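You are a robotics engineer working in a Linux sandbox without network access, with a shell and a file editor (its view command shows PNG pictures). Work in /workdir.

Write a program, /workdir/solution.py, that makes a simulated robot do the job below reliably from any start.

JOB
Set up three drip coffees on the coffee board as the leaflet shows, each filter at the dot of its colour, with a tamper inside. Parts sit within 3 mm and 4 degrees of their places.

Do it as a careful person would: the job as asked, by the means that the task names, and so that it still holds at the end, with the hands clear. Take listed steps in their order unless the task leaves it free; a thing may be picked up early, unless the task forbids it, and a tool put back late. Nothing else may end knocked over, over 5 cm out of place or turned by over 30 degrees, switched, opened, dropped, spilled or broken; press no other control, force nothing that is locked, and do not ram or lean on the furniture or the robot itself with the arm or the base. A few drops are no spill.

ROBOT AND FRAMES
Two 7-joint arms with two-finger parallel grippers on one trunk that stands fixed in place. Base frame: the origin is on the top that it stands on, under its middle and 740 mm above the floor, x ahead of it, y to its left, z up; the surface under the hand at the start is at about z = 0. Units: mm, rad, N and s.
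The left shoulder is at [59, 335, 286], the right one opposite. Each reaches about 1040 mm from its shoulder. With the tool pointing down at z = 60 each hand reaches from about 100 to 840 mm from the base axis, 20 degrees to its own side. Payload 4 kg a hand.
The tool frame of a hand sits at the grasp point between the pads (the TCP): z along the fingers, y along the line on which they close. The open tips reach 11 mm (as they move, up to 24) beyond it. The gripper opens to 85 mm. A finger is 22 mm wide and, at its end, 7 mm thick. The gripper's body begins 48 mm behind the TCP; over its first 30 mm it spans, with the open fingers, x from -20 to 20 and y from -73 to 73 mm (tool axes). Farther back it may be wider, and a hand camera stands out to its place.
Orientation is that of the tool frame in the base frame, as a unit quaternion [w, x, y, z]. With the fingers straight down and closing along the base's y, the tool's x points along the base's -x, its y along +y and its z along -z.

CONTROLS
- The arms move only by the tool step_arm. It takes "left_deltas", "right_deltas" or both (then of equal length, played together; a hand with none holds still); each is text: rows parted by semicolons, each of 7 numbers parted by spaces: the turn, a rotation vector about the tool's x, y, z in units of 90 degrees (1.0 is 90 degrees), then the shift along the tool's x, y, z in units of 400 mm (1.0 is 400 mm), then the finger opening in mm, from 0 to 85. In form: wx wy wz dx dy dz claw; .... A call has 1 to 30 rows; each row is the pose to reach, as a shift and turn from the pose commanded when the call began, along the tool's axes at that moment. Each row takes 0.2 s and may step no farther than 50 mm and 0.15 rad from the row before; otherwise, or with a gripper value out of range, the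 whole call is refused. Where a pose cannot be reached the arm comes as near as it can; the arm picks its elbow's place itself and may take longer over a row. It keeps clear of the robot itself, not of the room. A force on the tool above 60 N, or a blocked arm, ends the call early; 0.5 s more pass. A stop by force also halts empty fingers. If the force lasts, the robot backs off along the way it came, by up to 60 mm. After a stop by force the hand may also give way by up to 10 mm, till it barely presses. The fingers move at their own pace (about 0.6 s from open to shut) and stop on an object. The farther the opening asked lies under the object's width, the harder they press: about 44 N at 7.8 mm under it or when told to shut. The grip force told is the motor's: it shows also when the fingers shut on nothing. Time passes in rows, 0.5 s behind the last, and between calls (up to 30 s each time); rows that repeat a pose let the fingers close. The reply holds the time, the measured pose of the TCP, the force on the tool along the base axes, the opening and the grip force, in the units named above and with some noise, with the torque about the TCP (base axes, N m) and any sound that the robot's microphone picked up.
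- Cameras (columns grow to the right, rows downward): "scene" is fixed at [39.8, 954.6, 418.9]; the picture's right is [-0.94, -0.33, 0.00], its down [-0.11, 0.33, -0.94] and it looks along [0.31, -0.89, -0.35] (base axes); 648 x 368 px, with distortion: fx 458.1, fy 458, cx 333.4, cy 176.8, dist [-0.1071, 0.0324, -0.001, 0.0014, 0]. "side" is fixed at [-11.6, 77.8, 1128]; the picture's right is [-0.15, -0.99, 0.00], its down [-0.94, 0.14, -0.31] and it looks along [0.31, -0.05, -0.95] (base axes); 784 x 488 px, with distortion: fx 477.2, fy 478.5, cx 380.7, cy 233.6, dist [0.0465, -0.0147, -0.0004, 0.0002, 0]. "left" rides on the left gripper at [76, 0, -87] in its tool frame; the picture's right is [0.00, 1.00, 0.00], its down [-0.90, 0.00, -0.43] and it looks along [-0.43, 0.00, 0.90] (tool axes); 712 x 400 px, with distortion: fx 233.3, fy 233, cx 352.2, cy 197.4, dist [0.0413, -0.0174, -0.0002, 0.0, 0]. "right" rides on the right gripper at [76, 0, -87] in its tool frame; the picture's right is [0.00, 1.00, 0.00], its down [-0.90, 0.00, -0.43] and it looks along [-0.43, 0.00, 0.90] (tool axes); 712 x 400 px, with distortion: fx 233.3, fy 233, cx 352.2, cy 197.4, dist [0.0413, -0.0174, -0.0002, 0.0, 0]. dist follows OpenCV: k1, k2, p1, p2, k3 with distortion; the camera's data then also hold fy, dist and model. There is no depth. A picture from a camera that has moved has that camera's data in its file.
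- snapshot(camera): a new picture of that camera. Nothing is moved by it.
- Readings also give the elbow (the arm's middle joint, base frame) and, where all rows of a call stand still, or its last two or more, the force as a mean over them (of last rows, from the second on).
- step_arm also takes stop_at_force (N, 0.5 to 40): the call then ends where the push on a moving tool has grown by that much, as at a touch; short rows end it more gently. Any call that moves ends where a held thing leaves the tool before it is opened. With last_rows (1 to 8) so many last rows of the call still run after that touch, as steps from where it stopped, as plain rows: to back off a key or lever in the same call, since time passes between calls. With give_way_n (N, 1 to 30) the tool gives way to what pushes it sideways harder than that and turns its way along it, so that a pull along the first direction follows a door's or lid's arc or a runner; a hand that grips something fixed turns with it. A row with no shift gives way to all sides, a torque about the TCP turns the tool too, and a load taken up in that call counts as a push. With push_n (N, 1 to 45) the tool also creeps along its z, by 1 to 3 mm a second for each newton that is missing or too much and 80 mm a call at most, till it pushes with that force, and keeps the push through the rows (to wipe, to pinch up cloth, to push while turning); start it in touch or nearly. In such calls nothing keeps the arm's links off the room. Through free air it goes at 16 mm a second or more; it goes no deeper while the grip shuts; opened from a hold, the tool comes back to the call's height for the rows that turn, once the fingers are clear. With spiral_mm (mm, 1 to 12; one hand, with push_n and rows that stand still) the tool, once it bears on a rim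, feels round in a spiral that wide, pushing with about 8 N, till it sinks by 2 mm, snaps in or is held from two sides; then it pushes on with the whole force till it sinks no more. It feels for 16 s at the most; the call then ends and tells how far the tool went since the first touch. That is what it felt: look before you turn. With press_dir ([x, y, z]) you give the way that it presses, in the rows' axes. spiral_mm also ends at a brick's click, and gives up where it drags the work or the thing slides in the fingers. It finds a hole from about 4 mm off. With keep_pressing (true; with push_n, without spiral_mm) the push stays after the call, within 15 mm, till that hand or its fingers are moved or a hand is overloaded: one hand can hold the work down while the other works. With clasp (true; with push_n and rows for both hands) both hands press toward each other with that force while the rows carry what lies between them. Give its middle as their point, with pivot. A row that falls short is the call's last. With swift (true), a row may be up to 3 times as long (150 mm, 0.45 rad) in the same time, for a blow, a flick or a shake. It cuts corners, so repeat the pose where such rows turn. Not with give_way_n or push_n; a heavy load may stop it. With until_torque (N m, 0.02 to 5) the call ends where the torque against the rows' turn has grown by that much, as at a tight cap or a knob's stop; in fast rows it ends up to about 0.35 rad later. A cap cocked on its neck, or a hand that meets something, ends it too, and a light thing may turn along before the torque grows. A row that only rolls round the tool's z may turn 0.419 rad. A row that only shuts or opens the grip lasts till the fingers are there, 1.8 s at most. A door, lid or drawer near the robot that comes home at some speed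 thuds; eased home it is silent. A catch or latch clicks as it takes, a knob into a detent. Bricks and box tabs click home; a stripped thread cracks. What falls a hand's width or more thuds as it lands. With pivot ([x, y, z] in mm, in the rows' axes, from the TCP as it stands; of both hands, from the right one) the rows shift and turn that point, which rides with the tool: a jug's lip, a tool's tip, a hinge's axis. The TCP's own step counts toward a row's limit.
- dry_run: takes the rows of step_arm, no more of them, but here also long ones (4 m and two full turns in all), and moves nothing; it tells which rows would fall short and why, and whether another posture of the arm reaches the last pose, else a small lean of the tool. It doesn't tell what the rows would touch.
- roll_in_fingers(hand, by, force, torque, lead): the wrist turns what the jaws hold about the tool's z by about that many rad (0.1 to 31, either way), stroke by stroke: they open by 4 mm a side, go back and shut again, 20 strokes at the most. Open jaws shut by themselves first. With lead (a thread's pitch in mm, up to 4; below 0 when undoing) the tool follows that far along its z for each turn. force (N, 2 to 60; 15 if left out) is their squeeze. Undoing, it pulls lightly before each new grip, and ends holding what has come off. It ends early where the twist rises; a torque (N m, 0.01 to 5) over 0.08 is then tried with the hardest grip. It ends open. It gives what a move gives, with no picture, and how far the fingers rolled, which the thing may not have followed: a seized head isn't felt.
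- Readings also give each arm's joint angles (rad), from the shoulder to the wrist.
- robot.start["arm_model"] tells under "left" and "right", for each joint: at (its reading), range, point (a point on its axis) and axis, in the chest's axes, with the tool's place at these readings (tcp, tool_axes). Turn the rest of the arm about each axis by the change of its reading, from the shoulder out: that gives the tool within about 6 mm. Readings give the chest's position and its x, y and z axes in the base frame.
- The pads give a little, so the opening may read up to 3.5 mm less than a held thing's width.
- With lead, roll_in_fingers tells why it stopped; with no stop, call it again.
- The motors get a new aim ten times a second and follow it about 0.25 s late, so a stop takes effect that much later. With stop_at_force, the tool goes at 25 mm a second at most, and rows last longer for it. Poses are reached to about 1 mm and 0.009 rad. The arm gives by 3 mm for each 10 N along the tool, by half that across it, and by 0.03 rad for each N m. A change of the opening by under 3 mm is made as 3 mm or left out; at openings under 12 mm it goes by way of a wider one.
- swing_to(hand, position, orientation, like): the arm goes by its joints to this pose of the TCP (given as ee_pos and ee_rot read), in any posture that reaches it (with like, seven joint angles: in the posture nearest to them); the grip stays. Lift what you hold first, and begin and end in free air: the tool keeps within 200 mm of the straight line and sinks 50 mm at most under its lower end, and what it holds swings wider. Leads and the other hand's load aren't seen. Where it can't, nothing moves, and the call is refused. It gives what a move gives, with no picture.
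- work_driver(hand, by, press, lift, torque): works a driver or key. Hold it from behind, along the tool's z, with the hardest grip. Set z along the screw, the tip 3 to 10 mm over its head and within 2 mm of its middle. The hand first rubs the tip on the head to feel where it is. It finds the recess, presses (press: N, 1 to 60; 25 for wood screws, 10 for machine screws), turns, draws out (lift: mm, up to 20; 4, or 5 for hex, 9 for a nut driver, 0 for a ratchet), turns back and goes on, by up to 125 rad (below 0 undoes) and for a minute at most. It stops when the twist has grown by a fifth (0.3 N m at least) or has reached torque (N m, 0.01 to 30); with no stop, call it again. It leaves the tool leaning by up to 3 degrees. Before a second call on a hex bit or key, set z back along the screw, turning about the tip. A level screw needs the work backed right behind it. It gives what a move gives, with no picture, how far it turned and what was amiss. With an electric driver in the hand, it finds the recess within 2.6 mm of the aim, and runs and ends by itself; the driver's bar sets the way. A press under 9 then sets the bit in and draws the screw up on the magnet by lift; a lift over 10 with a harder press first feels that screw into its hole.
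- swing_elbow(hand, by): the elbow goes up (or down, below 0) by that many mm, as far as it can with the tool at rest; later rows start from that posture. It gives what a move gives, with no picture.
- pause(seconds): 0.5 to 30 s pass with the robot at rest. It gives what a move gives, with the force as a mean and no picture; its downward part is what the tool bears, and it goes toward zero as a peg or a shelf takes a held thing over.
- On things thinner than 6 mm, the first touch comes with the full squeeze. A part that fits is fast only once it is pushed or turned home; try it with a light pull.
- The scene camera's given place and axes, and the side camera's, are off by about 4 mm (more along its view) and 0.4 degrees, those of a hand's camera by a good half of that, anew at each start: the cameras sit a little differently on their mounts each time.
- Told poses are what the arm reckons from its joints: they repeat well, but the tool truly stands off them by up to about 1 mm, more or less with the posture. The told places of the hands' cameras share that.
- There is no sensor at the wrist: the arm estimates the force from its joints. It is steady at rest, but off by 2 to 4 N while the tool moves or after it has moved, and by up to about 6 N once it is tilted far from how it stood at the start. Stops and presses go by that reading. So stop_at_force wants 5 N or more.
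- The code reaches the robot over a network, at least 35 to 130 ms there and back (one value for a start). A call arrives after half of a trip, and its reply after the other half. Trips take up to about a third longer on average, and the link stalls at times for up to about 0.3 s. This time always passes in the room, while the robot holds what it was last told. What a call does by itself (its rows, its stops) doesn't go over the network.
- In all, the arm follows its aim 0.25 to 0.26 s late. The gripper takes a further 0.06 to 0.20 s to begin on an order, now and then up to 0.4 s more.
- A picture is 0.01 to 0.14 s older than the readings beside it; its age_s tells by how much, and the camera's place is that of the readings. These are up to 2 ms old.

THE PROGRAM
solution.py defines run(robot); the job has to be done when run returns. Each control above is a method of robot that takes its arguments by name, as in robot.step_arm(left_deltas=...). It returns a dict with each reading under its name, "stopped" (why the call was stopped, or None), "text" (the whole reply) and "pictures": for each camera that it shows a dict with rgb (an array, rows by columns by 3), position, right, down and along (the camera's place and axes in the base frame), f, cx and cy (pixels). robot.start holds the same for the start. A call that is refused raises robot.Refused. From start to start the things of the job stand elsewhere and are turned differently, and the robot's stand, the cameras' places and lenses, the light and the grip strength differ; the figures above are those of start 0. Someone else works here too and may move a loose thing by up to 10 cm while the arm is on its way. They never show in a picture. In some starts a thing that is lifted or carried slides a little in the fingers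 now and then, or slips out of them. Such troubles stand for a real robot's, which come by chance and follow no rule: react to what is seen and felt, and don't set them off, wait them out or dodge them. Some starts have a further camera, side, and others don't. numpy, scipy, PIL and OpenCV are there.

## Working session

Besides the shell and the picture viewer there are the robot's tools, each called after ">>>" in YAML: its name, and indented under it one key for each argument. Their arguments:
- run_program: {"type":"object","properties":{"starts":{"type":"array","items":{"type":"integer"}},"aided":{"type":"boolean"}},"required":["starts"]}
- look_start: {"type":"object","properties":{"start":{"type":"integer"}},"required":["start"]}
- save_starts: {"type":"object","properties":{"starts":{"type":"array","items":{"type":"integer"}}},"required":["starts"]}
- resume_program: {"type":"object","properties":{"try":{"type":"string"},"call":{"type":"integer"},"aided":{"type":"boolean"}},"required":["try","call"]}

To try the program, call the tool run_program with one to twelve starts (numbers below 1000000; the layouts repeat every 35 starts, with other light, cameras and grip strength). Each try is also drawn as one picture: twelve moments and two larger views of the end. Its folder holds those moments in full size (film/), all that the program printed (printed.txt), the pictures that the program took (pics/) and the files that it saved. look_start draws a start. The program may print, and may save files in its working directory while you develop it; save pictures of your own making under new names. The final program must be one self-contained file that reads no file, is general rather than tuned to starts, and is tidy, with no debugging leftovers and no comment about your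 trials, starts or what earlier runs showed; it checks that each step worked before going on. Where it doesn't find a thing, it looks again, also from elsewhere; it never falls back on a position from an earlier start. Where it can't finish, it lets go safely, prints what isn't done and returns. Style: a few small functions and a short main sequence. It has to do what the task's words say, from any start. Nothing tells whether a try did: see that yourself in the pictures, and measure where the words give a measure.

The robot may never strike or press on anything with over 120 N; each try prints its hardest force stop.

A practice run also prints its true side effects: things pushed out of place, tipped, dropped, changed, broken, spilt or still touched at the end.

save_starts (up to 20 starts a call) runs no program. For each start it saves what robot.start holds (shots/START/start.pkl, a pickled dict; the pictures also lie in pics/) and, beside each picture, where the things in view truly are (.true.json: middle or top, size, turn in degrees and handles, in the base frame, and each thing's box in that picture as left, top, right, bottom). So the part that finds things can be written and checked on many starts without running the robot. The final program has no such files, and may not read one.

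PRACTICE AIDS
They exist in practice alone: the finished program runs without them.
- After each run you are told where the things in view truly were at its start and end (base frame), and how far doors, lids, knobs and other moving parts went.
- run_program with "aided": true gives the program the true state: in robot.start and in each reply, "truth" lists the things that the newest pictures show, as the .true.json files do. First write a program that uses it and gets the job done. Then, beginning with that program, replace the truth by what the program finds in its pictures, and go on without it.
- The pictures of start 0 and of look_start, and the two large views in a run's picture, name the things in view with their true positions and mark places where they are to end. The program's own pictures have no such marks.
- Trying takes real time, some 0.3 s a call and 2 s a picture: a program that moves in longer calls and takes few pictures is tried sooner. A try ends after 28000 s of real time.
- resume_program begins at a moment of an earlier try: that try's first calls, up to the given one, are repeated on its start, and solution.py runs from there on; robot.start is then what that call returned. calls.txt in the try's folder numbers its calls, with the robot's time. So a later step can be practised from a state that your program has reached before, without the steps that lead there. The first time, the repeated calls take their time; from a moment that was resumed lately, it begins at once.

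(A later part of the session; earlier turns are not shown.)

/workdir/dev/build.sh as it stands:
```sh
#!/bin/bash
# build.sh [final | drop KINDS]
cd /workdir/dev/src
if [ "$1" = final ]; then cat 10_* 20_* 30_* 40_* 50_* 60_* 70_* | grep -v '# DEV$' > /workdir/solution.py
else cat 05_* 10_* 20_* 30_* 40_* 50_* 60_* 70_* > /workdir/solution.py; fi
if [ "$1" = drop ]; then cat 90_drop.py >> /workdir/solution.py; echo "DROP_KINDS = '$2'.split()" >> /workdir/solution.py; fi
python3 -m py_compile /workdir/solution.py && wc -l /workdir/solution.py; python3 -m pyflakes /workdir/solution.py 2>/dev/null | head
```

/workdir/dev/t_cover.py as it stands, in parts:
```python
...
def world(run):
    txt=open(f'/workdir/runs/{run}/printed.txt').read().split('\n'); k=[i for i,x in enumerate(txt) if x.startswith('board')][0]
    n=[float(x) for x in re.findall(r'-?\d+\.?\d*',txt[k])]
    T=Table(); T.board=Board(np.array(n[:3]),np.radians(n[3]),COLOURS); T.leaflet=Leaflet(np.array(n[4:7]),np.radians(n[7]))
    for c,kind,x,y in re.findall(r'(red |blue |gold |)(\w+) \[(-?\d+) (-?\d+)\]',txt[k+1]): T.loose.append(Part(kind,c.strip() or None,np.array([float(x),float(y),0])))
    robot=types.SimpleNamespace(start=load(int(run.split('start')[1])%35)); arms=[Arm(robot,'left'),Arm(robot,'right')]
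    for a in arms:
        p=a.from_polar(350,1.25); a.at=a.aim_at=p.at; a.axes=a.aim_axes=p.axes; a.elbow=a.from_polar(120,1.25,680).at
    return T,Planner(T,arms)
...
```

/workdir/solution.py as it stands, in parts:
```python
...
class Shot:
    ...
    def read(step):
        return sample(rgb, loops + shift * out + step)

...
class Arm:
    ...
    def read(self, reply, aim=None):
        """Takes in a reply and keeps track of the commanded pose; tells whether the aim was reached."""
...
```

```bash
cd /workdir/dev/src; cat 70_job.py
```

```text
# ---------------------------------------------------------------- the job

SURVEY = [(320, 1.3, 0.25), (480, 0.7, 0), (320, 0.35, 0.25), (480, 0.1, 0),  # radius, bearing and tilt
          (480, -0.5, 0), (320, -0.5, 0.25), (320, -1.3, 0.25)]
SLANT = -0.5  # the hand's tilt for a look at the side of a thing
ATTEMPTS = 12
TOLERANCE = 3.0


class Job:
    def __init__(self, robot):
        self.arms = [Arm(robot, 'left'), Arm(robot, 'right')]
        self.table = Table()
        self.planner = Planner(self.table, self.arms)
        self.active = self.arms[0]
        self.tries = Counter()
        self.last_seen = None  # where a part went missing
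        self.in_doubt = False  # whether the stacks may have been disturbed

    def park(self, arm):
        """Takes the arm out to its own side, with the elbow up."""
        rest = arm.from_polar(350, 1.25)
        if np.linalg.norm(rest.at - arm.at) < 10:
            return
        before = arm.from_polar(370, 1.05)
        try:
            arm.follow(self.planner.way(arm, before) if self.table.leaflet else
                       arm.line(arm.pose, arm.pose.raised(HIGH)) + arm.arc(arm.pose.raised(HIGH), before))
        except Stuck:
            arm.play(arm.line(arm.pose, arm.pose.raised(HIGH)))
        arm.swing(rest)

    def engage(self, arm):
        """Clears the table for this arm."""
        for other in self.arms:
            if other is not arm or abs(arm.joints[2]) > 1.3:
                self.park(other)
        self.active = arm

    def travel(self, arm, goal):
        try:
            arm.follow(self.planner.way(arm, goal))
        except Stuck:
            self.park(arm)
            arm.follow(self.planner.way(arm, goal))

    def overlook(self, arm, pose):
        """A picture from a pose that is high above everything."""
        self.engage(arm)
        arm.follow(self.planner.way(arm, pose) if arm.at[2] < HIGH - 5 else arm.arc(arm.pose, pose))
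        return arm.look()

    def sweep(self, twist):
        """Pictures of the whole table, each with the arm that took it."""
        for arm, (radius, bearing, tilt) in product(self.arms, SURVEY):
            yield arm, self.overlook(arm, arm.from_polar(radius, bearing, HIGH, twist, tilt * np.cos(twist)))

    def survey(self):
        """Finds the board, the leaflet and the parts, and calibrates the hands' cameras."""
        for arm in self.arms:
            self.park(arm)
        pictures = []
        for twist in (0.35, 1.9):
            pictures += self.sweep(twist)
            self.table.board = find_board([shot for _, shot in pictures])
            if self.table.board:
                break
        else:
            raise Trouble('the board was not found')
        self.locate_leaflet()
        for arm in self.arms[::-1]:
            self.calibrate(arm)
        for arm, shot in pictures:
            shot.remount(arm.mount)
        self.table.take_in([shot for _, shot in pictures])
        note('surveyed', self.table)  # DEV
        if len(self.table.loose) <= len(STEPS) * len(COLOURS):
            self.table.take_in([shot for _, shot in self.sweep(1.9)])

    def locate_leaflet(self):
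        for arm, shift in product(self.arms[::-1], ([120, 0, HIGH], [40, 0, HIGH], [120, 150, HIGH], [120, -150, HIGH])):
            poses = [Pose(self.table.board.middle + shift + [0, y, 0], 0.0, -0.45) for y in (-20, 20)]
            if arm.reaches(poses) and abs(arm.polar(poses[0])[3] - np.pi) < np.pi:
                self.table.leaflet = find_leaflet(*(self.overlook(arm, pose) for pose in poses))
                if self.table.leaflet:
                    return
        raise Trouble('the leaflet was not found')

    def calibrate(self, arm):
        """Fits the camera's mount to pictures of the dots, taken while the hand turns over the board."""
        self.engage(arm)
        middle, shots = self.table.board.middle, []
        for z, twist in ((270, 0.3), (145, 0.3), (145, 1.87), (145, 3.44), (145, 5.0), (270, 3.44)):
            pose = Pose(middle + UP * z, arm.yaw_at(middle, twist))
            self.travel(arm, pose)
            shots.append(arm.look())
        self.table.board, arm.mount, count = fit_board(self.table.board, shots, arm.mount, calibrate=True)
        if count < 8:
            raise Trouble('too few dots were seen to calibrate a camera')

    def views_of(self, point, height=HIGH, tilt=0.0):
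        """Pictures of a point from several sides."""
        for arm, pose in self.planner.outlooks(point, height, tilt):
            self.engage(arm)
            arm.claw = arm.claw if arm.held else 85
            self.travel(arm, pose)
            yield arm.look()

    def follow_trace(self, shot, like):
        """Looks closely at anything in the picture that may be a fallen part like this one."""
        table = self.table
        trace = find_trace(shot, like, table.spots(), table.solids(table.loose))
        shots = [] if trace is None else list(self.views_of(trace, table.free_height + 50, SLANT))
        part = shots and find_fallen(shots, like, trace)
        if part and all(apart(part.middle, other.middle) > 35 for other in table.loose):
            table.loose.append(part)

    def find(self, seat):
        """The nearest loose part for this seat; if one has gone missing, the table is searched for it first."""
        table, hint, self.last_seen = self.table, self.last_seen, None
        if hint is not None or not any(map(seat.is_like, table.loose)):
            sweeps = (shot for _, shot in chain(self.sweep(0.35), self.sweep(1.9)))
            for shot in chain(() if hint is None else self.views_of(hint), sweeps):
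                if seat.kind in LYING and table.lacks(seat):
                    self.follow_trace(shot, seat)
                table.take_in([shot])
                if not table.lacks(seat):
                    break
        known = list(filter(seat.is_like, table.loose))
        if not known:
            raise Missing(f'the {seat} was not found')
        return min(known, key=lambda part: apart(part.foot, seat.foot))

    def approach(self, part, grip):
        """Comes down over the part, looking twice; tells whether the planned grip still holds."""
        table, arm, pose, planned, shots = self.table, grip.arm, grip.pose(part), part.top, []
        self.engage(arm)
        arm.claw = part.opening
        self.travel(arm, pose.backed(table.free_height + 25 - pose.at[2]))
        for near in (False, True):
            if near:
                arm.go(poised(part, pose, 12))
            note('tag', 'near' if near else 'far', part)  # DEV
            shots.append(arm.look())
            part.score = 0
            shown = part not in table.loose or part in table.take_in(shots[-1:])
            seen = locate(shots, part, 8) if part.lying else locate(shots[-1:], part, 4)
            if not shown and certainty(shots[-1], seen) < 0.25:
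                table.loose.remove(part)
                self.last_seen = part.foot
                arm.go(pose.backed(table.free_height))
                raise Trouble(f'the {part} is not where it was')
            part.foot, part.axis = seen.foot, seen.axis
            note('vs', 'near' if near else 'far', part, arm)  # DEV
            pose = grip.pose(part)
            if apart(part.top, planned) > 8 or self.planner.grip_gap(arm, part, pose) < 0:
                return False
        return True

    def take(self, part, grip):
        """Takes the part from just above it and lifts it clear."""
        arm, pose = grip.arm, grip.pose(part)
        above = poised(part, pose, 4)
        arm.go(above)
        if arm.feel(pose):
            arm.fingers(part.width - 10)
            note('tag', 'grip', part)  # DEV
            seen = measure([arm.look()], part, [6, 6, 0, 0, 0], pose.yaw, [1, 1, 0, 0, 0])
            note('vs', 'grip', seen, arm)  # DEV
            if -SQUASH < arm.width - part.width < (5 if part.lying else 2.5) and seen.score > 0.25:
                self.table.take_out(part)
                arm.held = in_tool(seen, arm.at, arm.axes)
                return arm.go(pose.backed(max(self.table.free_height - part.hull()[:, 2].min(), 10)))
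            arm.fingers(part.opening)
        arm.go(above, above.backed(30))
        raise Trouble(f'the {part} was not gripped')

    def fetch(self, part, place, max_tilt):
        """Picks the part up for that place; returns the arm, or None if no grip serves both places."""
        for _ in range(ATTEMPTS):
            grip = self.planner.transfer(part, place, max_tilt)
            if not grip:
                return None
            if self.approach(part, grip):
                self.take(part, grip)
                return grip.arm
        raise Trouble(f'the {part} does not stay put')

    def watch_load(self, arm, shot):
        """Measures anew how the held part sits, as it may have slid or turned in the fingers."""
        load = arm.load
        seen = measure([shot], load, [6, 1.5, 12, 0.6 if load.lying else 0.15, 0], arm.pose.yaw, [1.5, 1, 0.3, 40, 0])
        note('held', load, seen, arm)  # DEV
        if seen.score > 0.35:
            arm.held = in_tool(seen, arm.at, arm.axes)

    def carry(self, arm, place):
        """Takes the held part to where the camera sees its place; returns that picture."""
        cost, pose = self.planner.best_setting(arm, arm.held, place)
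        if cost == np.inf:
            raise Trouble(f'the {arm.held} cannot be brought to its place as it is held')
        self.travel(arm, self.planner.viewpoint(arm.held, place, pose))
        note('tag', 'view', arm.load)  # DEV
        shot = arm.look()
        self.watch_load(arm, shot)
        return shot

    def aim(self, arm, kind, colour):
        """Carries the held part to its stack; returns its place and how far the part below is off that."""
        table, stack, below = self.table, self.table.stacks[colour], GOES_INTO.get(kind)
        for _ in range(3):
            shot = self.carry(arm, table.board.seat(kind, colour))
            table.board, _, dots = fit_board(table.board, [shot], arm.mount)
            if below:
                host = locate([shot], table.board.seat(below, colour, stack[below]), 6)
                offset = host.foot - table.board.seat(below, colour).foot
                note('vs', 'below', host, arm, table.board.seat(kind, colour).foot)  # DEV
                note('dots seen', dots)  # DEV
                if host.score > 0.6 and rings_of(shot, host).roundness(below)[0] > 0.2:
                    stack[below] = offset if dots else stack[below]
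                    return table.board.seat(kind, colour, offset - stack[below]), stack[below]
            elif dots:
                return table.board.seat(kind, colour), np.zeros(3)
            table.board = find_board(list(self.views_of(table.board.middle))) or table.board
        self.in_doubt = True
        raise Trouble(f'the place for the {arm.held} was not seen')

    def lower(self, arm, place, offset=0):
        """Lowers the held part gently to just over the place; returns the height at which it stopped."""
        plunge, start = KINDS[arm.held.kind].plunge, arm.pose

        def over(rise):
            return setting_pose(arm.held, place, start.yaw).moved(offset + UP * rise)
        arm.go(over(0).raised(start.at[2]), over(plunge + 14))
        note('tag', 'hover', arm.load)  # DEV
        self.watch_load(arm, arm.look())
        arm.go(over(plunge + 5))
        note('over', arm.load, place.foot + offset, arm)  # DEV
        arm.feel(over(1.5))
        return arm.load.foot[2] - place.foot[2]

    def release(self, arm, place):
        """Eases the held part into the place, opens the fingers a little and draws the hand up."""
        arm.feel(setting_pose(arm.held, place, arm.pose.yaw).moved(-UP * 0.3))
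        note('seated', arm.load, place.foot, arm)  # DEV
        arm.held = None
        arm.fingers(KINDS[place.kind].width + (7 if place.kind in KNOBBED else 12))
        arm.go(arm.pose.raised(max(place.top[2] + 50, self.table.free_height + 25)))

    def look_down(self, eye, twist):
        """A picture from this point over the board, by which the board's place is also corrected."""
        for arm in sorted(self.arms, key=lambda arm: arm is not self.active):
            yaw = arm.side * max(arm.side * arm.yaw_at(eye, twist), 0)
            pose = Pose(eye - Pose(eye, yaw).axes @ CAMERA, yaw)
            if arm.reaches([pose]):
                break
        self.engage(arm)
        self.travel(arm, pose)
        shot = arm.look()
        self.table.board = fit_board(self.table.board, [shot], arm.mount)[0]
        return shot

    def inspect(self, kind, colour):
        """Tells whether the part is in its stack, and notes how far off its place it sits."""
        table, stack = self.table, self.table.stacks[colour]
        height = max(table.board.seat(kind, colour).top[2] + 25, table.free_height) + 112
        for x, twist in ((-8 if kind == 'tamper' else DOT_X, 0.35), (-15, 1.2)):
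            note('tag', 'check', table.board.seat(kind, colour))  # DEV
            shot = self.look_down(table.board.point(colour, x, height), twist)
            seat = table.board.seat(kind, colour)
            seen = locate([shot], seat, 8)
            seen.score = rings_of(shot, seen).roundness(kind, edge=int(kind in KNOBBED))[0]
            note('vs', 'check', seen, self.active, seat.foot)  # DEV
            if seen.score > 0.6:
                stack[kind] = seen.foot - seat.foot
                if kind in KNOBBED:  # the cup may have been shifted with it
                    cup = table.board.seat('cup', colour)
                    stack['cup'] = locate([shot], cup, 8).foot - cup.foot if kind == 'tamper' else stack[kind]
                    note('cup off', stack['cup'].round(1))  # DEV
                return True
        stack.pop(kind, None)
        self.last_seen = seat.foot
        return False

    def take_stock(self):
        """Looks down each stack until a part is seen in its place, counting in one that may have fallen into it."""
        fell = self.last_seen
        for colour, stack in self.table.stacks.items():
            landed = fell is not None and apart(fell, self.table.board.seat('glass', colour).foot) < 25
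            any(self.inspect(kind, colour) for kind in STEPS[:len(stack) + landed][::-1])
        self.in_doubt = False

    def set_in(self, arm, kind, colour):
        """Enters the part below at its middle and then centres both; takes aim anew if it catches."""
        for depth in (0.6, 0.6, 1.4):
            seat, offset = self.aim(arm, kind, colour)
            height = arm.at[2]
            if self.lower(arm, seat, offset) < depth * KINDS[kind].plunge:
                return self.release(arm, seat)
            arm.go(arm.pose.raised(height))
        raise Trouble(f'the {arm.held} does not go into its place')

    def set_aside(self, arm, places):
        """Sets the held part down at the first of the places that it can be brought to."""
        for place in places:
            if self.planner.best_setting(arm, arm.held, place)[0] < np.inf:
                self.carry(arm, place)
                self.lower(arm, place)
                self.release(arm, place)
                return self.table.loose.append(place)
        raise Trouble(f'no spot was found to set the {arm.held} down')

    def restage(self, part, colour):
        """Moves the part, or else one that hems it in, to where it is easy to take."""
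        nearest = sorted((p for p in self.table.loose if p.kind in STEPS), key=lambda p: apart(p.middle, part.middle))
        for other in (p for p in nearest if apart(p.middle, part.middle) < 140):
            place = self.planner.staging_place(other, self.table.board.seat(other.kind, other.colour or colour))
            if place:
                arm = self.fetch(other, place, ANY_TILT)
                return arm and self.set_aside(arm, [place])
        raise Missing(f'the {part} is out of reach')

    def empty_hands(self):
        for arm in self.arms:
            if arm.held:
                self.set_aside(arm, self.planner.free_places(arm.held))

    def install(self, kind, colour):
        """Takes a part to its place, from the table or from where it sits askew, and checks it."""
        stack, seat = self.table.stacks[colour], self.table.board.seat(kind, colour)
        part = self.table.board.seat(kind, colour, stack[kind]) if kind in stack else self.find(seat)
        arm = self.fetch(part, seat, KINDS[kind].max_tilt)
        if arm:
            self.set_in(arm, kind, colour)
            self.in_doubt = not self.inspect(kind, colour)
        elif kind not in stack:
            self.restage(part, colour)

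    def next_step(self):
        """The first part that is not in its place and can be put there, as (kind, colour), or None."""
        for (layer, kind), colour in product(enumerate(STEPS), COLOURS):
            stack, tries = self.table.stacks[colour], self.tries[kind, colour]
            limit = np.inf if kind == 'tamper' else min(1.5 + 0.35 * tries, TOLERANCE - 0.3)  # the cup centres it
            askew = len(stack) == layer + 1 and np.linalg.norm(stack[kind]) > limit
            if tries < ATTEMPTS and (len(stack) == layer or askew):
                return kind, colour
        return None

    def attempt(self, step):
        """One try at a step; what an earlier one left amiss is seen to first."""
        self.tries[step] += 1
        try:
            self.empty_hands()
            if self.in_doubt:
                self.take_stock()
            else:
                self.install(*step)
        except Missing as trouble:
            print(trouble)
            self.tries[step] = ATTEMPTS
        except Trouble as trouble:
            print(f'{trouble}; trying again')
            if isinstance(trouble, Dropped):
                self.last_seen, self.in_doubt = trouble.part.foot, True

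    def finish(self):
        """Sets down what is still held, clears the hands away and tells what is not done."""
        for step in (self.empty_hands, *(partial(self.park, arm) for arm in self.arms)):
            try:
                step()
            except Trouble as trouble:
                print(trouble)
        left = [f'{kind} at the {colour} dot' for kind, colour in product(STEPS, COLOURS)
                if np.linalg.norm(self.table.stacks[colour].get(kind, np.inf)) > TOLERANCE]
        print('Not done: ' + ', '.join(left) if left else 'All three coffees are set up.')


def run(robot):
    job = Job(robot)
    try:
        job.survey()
        while step := job.next_step():
            job.attempt(step)
    except Trouble as trouble:
        print(trouble)
    job.finish()
    note('end')  # DEV
```

```bash
cd /workdir/runs; grep -H "slipped out" */printed.txt | grep -v -E "^(02[0-46]|01[89])_" | sed 's/; trying again//' | awk -F: '{print $1, $2}' | sed 's/\/printed.txt//' | head -60; echo; ls -d */ | cut -c1-3 | uniq -c | tr '\n' ' '; echo; cat ../dev/src/90_drop.py; ls 026_start2; grep -h -E "drop|DROP|THROW|throw" 026_*/printed.txt | cut -c1-200 | head -50
```

```text
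011_start10 the glass slipped out of the fingers
011_start12 the red plate slipped out of the fingers
011_start12 the tamper slipped out of the fingers
011_start17 the glass slipped out of the fingers
011_start17 the tamper slipped out of the fingers
011_start9 the red lid slipped out of the fingers
025_start11 the tamper slipped out of the fingers
027_start35 the tamper slipped out of the fingers
027_start37 the blue cup slipped out of the fingers
027_start43 the gold cup slipped out of the fingers
027_start43 the tamper slipped out of the fingers
027_start49 the tamper slipped out of the fingers

      1 002       1 004       1 005       1 006       1 007       5 008       2 009       4 010      10 011       1 012       1 013       1 014       1 015       1 016       1 017      10 018       1 019       1 020       1 021       2 022       2 023       4 024      10 025       4 026      12 027 


def _drop(job, arm, rng):
    """Lets the held part go while the hand moves sideways."""
    part, arm.held = arm.load, None
    side = rng.choice([-1, 1]); v = rng.uniform(30, 65); p = arm.pose; y = p.axes[:, 1] * side
    spin = turn(p.axes[:, 0], 0)
    arm.play(arm.line(p, p.moved(-y * v)))
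    p = arm.pose; arm.claw = 85
    arm.play([p.moved(y * v), p.moved(y * 2 * v), p.moved(y * 2.6 * v), p.moved(y * 2.6 * v)], swift=True)
    arm.call('pause', seconds=2)
    return part


def run(robot):
    job = Job(robot); rng = np.random.default_rng(int(robot.start['left_ee_pos'][0] * 10))
    job.survey()
    for kind in DROP_KINDS:
        for colour in COLOURS:
            seat = job.table.board.seat(kind, colour)
            try:
                job.empty_hands()
                known = [p for p in job.table.loose if p.is_like(seat) and not p.lying]
                part = known[COLOURS.index(colour) % len(known)]
                arm = job.fetch(part, seat, 0.65)
                if not arm:
                    continue
                if rng.random() < 0.4:
                    way = job.planner.way(arm, job.planner.viewpoint(arm.held, seat, job.planner.best_setting(arm, arm.held, seat)[1]))
                    arm.follow(way[:max(1, int(len(way) * rng.uniform(0.1, 0.7)))])
                part = _drop(job, arm, rng); job.last_seen = part.foot
                print('DROPPED', part, _f(part.foot, 0))
            except Trouble as trouble:
                print('before drop:', trouble); continue
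            for attempt in range(5):
                try:
                    job.empty_hands()
                    job.find(seat)
                    if attempt == 0:
                        print('TRUTH', [(t['name'], t['centre'], t['tilt']) for t in _S['truth'] if t['tilt'] > 10 and any(k in t['name'] for k in STEPS)])
                    lying = [p for p in job.table.loose if p.is_like(seat) and p.lying]
                    if not lying:
                        print('UPRIGHT' if not job.table.lacks(seat) else 'LOST', seat, 'after', attempt); break
                    job.restage(lying[0], colour)
                except Missing as trouble:
                    print('MISSING', trouble, [(t['name'], t['centre'], t['tilt']) for l in _LOG[-30:] for t in l['truth'] if kind in t['name'] and (seat.colour or '') in t['name']][-1:]); break
                except Trouble as trouble:
                    print(trouble, '; again')
                    if isinstance(trouble, Dropped):
                        job.last_seen = trouble.part.foot
    job.finish()
    note('end')
calls.txt
events.jsonl
film
film.png
piclog.json
pics
printed.txt
solution.py
DROPPED red plate [67 186 118]
DROPPED blue plate [326 283 117]
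DROPPED gold plate [376 240 118]
DROPPED tamper [378 -419 118]
DROPPED tamper [493 -241 118]
DROPPED tamper [327 -308 118]
DROPPED red lid [282 -71 118]
DROPPED blue lid [646 -247 118]
DROPPED gold lid [452 -466 118]
DROPPED red plate [389 231 118]
DROPPED blue plate [477 151 117]
DROPPED gold plate [248 317 117]
DROPPED tamper [403 -437 118]
DROPPED tamper [456 -554 119]
DROPPED tamper [478 -401 119]
DROPPED red lid [317 -241 119]
DROPPED blue lid [537 -163 118]
DROPPED gold lid [278 -27 118]
DROPPED red plate [223 347 117]
DROPPED blue plate [524 475 118]
DROPPED gold plate [224 543 117]
DROPPED tamper [347 -141 117]
DROPPED tamper [220 -417 118]
DROPPED tamper [241 -441 118]
DROPPED red lid [613 -363 119]
DROPPED blue lid [59 -159 117]
DROPPED gold lid [333 -327 118]
DROPPED red plate [477 339 117]
DROPPED blue plate [321 346 118]
DROPPED gold plate [345 49 119]
DROPPED tamper [343 -543 117]
DROPPED tamper [663 -496 118]
DROPPED tamper [428 -365 119]
DROPPED red lid [434 -260 118]
DROPPED blue lid [490 -252 117]
DROPPED gold lid [461 -372 119]
```

```bash
cd /workdir/runs; for d in 026_*; do echo == $d; grep -E "DROPPED|TRUTH|UPRIGHT|LOST|MISSING|again|before" $d/printed.txt | grep -v "TRUTH \[\]" | cut -c1-260 | awk '{printf "%s | ", $0} /UPRIGHT|LOST|MISSING/{print ""}' | sed -E 's/DROPPED //; s/UPRIGHT [a-z ]+ after/UP/'; done; cat ../dev/lib.py | head -40
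```

```text
== 026_start15
red plate [67 186 118] | UP 0 | 
blue plate [326 283 117] | UP 0 | 
gold plate [376 240 118] | TRUTH [('gold drip plate', [383.0, 256.0, 12.0], 11)] | UP 0 | 
tamper [378 -419 118] | TRUTH [('gold drip plate', [383.0, 256.0, 12.0], 11)] | UP 0 | 
tamper [493 -241 118] | TRUTH [('gold drip plate', [383.0, 256.0, 12.0], 11), ('coffee tamper', [557.0, -263.0, 14.0], 120)] | LOST tamper after 0 | 
tamper [327 -308 118] | TRUTH [('gold drip plate', [383.0, 256.0, 12.0], 11), ('coffee tamper', [557.0, -263.0, 14.0], 120)] | LOST tamper after 0 | 
red lid [282 -71 118] | MISSING the red lid was not found [('red filter lid', [173.0, -80.0, 14.0], 140)] | 
blue lid [646 -247 118] | TRUTH [('red filter lid', [173.0, -80.0, 14.0], 140), ('gold drip plate', [383.0, 256.0, 12.0], 11), ('coffee tamper', [557.0, -263.0, 14.0], 120)] | UP 0 | 
gold lid [452 -466 118] | TRUTH [('red filter lid', [173.0, -80.0, 14.0], 140), ('gold drip plate', [383.0, 256.0, 12.0], 11), ('coffee tamper', [557.0, -263.0, 14.0], 120)] | UP 0 | 
== 026_start2
red plate [389 231 118] | TRUTH [('red drip plate', [400.0, 219.0, 8.0], 180)] | UP 0 | 
blue plate [477 151 117] | MISSING the blue plate was not found [('blue drip plate', [468.0, 133.0, 84.0], 0)] | 
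gold plate [248 317 117] | TRUTH [('red drip plate', [400.0, 219.0, 8.0], 180)] | UP 0 | 
tamper [403 -437 118] | TRUTH [('red drip plate', [400.0, 219.0, 8.0], 180)] | UP 0 | 
tamper [456 -554 119] | TRUTH [('red drip plate', [400.0, 219.0, 8.0], 180)] | UP 0 | 
tamper [478 -401 119] | TRUTH [('red drip plate', [400.0, 219.0, 8.0], 180)] | UP 0 | 
red lid [317 -241 119] | TRUTH [('red drip plate', [400.0, 219.0, 8.0], 180)] | UP 0 | 
blue lid [537 -163 118] | TRUTH [('red drip plate', [400.0, 219.0, 8.0], 180)] | UP 0 | 
gold lid [278 -27 118] | MISSING the gold lid was not found [('gold filter lid', [278.0, -28.0, 49.0], 39)] | 
== 026_start5
red plate [223 347 117] | UP 0 | 
blue plate [524 475 118] | UP 0 | 
gold plate [224 543 117] | UP 0 | 
tamper [347 -141 117] | UP 0 | 
tamper [220 -417 118] | UP 0 | 
tamper [241 -441 118] | UP 0 | 
red lid [613 -363 119] | UP 0 | 
blue lid [59 -159 117] | UP 0 | 
gold lid [333 -327 118] | UP 0 | 
== 026_start8
red plate [477 339 117] | UP 0 | 
blue plate [321 346 118] | UP 0 | 
gold plate [345 49 119] | UP 0 | 
tamper [343 -543 117] | UP 0 | 
tamper [663 -496 118] | UP 0 | 
tamper [428 -365 119] | UP 0 | 
red lid [434 -260 118] | UP 0 | 
blue lid [490 -252 117] | TRUTH [('blue filter lid', [524.0, -212.0, 19.0], 14)] | UP 0 | 
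gold lid [461 -372 119] | TRUTH [('blue filter lid', [524.0, -212.0, 19.0], 14)] | UP 0 | 
import glob, os, sys
from common import *
_src=''.join(open(f'/workdir/dev/src/{n}').read() for n in ['10_head.py','20_shot.py','30_see.py','40_arm.py','50_room.py','60_plan.py'] if os.path.exists(f'/workdir/dev/src/{n}'))
import linecache; linecache.cache['SRC']=(len(_src),None,_src.splitlines(True),'SRC')
def note(*a): pass
exec(compile(_src,'SRC','exec'))
NAMES = {'small coffee glass': 'glass', 'drip plate': 'plate', 'filter cup': 'cup', 'coffee tamper': 'tamper', 'filter lid': 'lid'}
def true_parts(truth):
    out = []
    for t in truth:
        for n, k in NAMES.items():
            if t['name'].endswith(n):
                c = t['name'].split()[0]
                p = Part(k, c if c in COLOURS else None, np.array(t['centre']) - UP * KINDS[k].height / 2); p.tilt = t['tilt']
                if abs(p.foot[2]) < 1: p.foot[2] = 0
                out.append(p)
        if t['name'].startswith('coffee tin'):
            p=Part('tin', None, np.array(t['centre']) * [1, 1, 0]); p.tilt=0; out.append(p)
    return out
def true_board(L):
    b=[t for l in L for t in l['truth'] if t['name']=='coffee board'][0]
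    return Board(np.array(b['centre'])*LEVEL, np.radians(b['yaw'] + 90), COLOURS)
def shot_of(l,mount=None):
    import types; return Shot(readpic(l['file']),types.SimpleNamespace(at=np.array(l['at']),axes=np.array(l['axes']),width=l['width'],mount=np.zeros(6) if mount is None else mount))
def show(shot):
    return np.uint8(np.clip(np.nan_to_num(shot.rgb*200,nan=0)+np.isnan(shot.rgb)*[120,0,120],0,255))
```

```bash
cd /workdir/dev; ./build.sh final; grep -n "note(\|DEV" /workdir/solution.py; python3 - <<'E'
import re,ast
s=open('/workdir/solution.py').read()
t=ast.parse(s)
names=[n.name for n in ast.walk(t) if isinstance(n,(ast.FunctionDef,ast.ClassDef))]+[x.id for n in t.body if isinstance(n,ast.Assign) for tg in n.targets for x in ast.walk(tg) if isinstance(x,ast.Name)]
for n in set(names):
    if len(re.findall(r'\b'+n+r'\b',s))<2: print('unused',n)
print(max(map(len,s.splitlines())))
E
```

```text
1429 /workdir/solution.py
unused __str__
126
```

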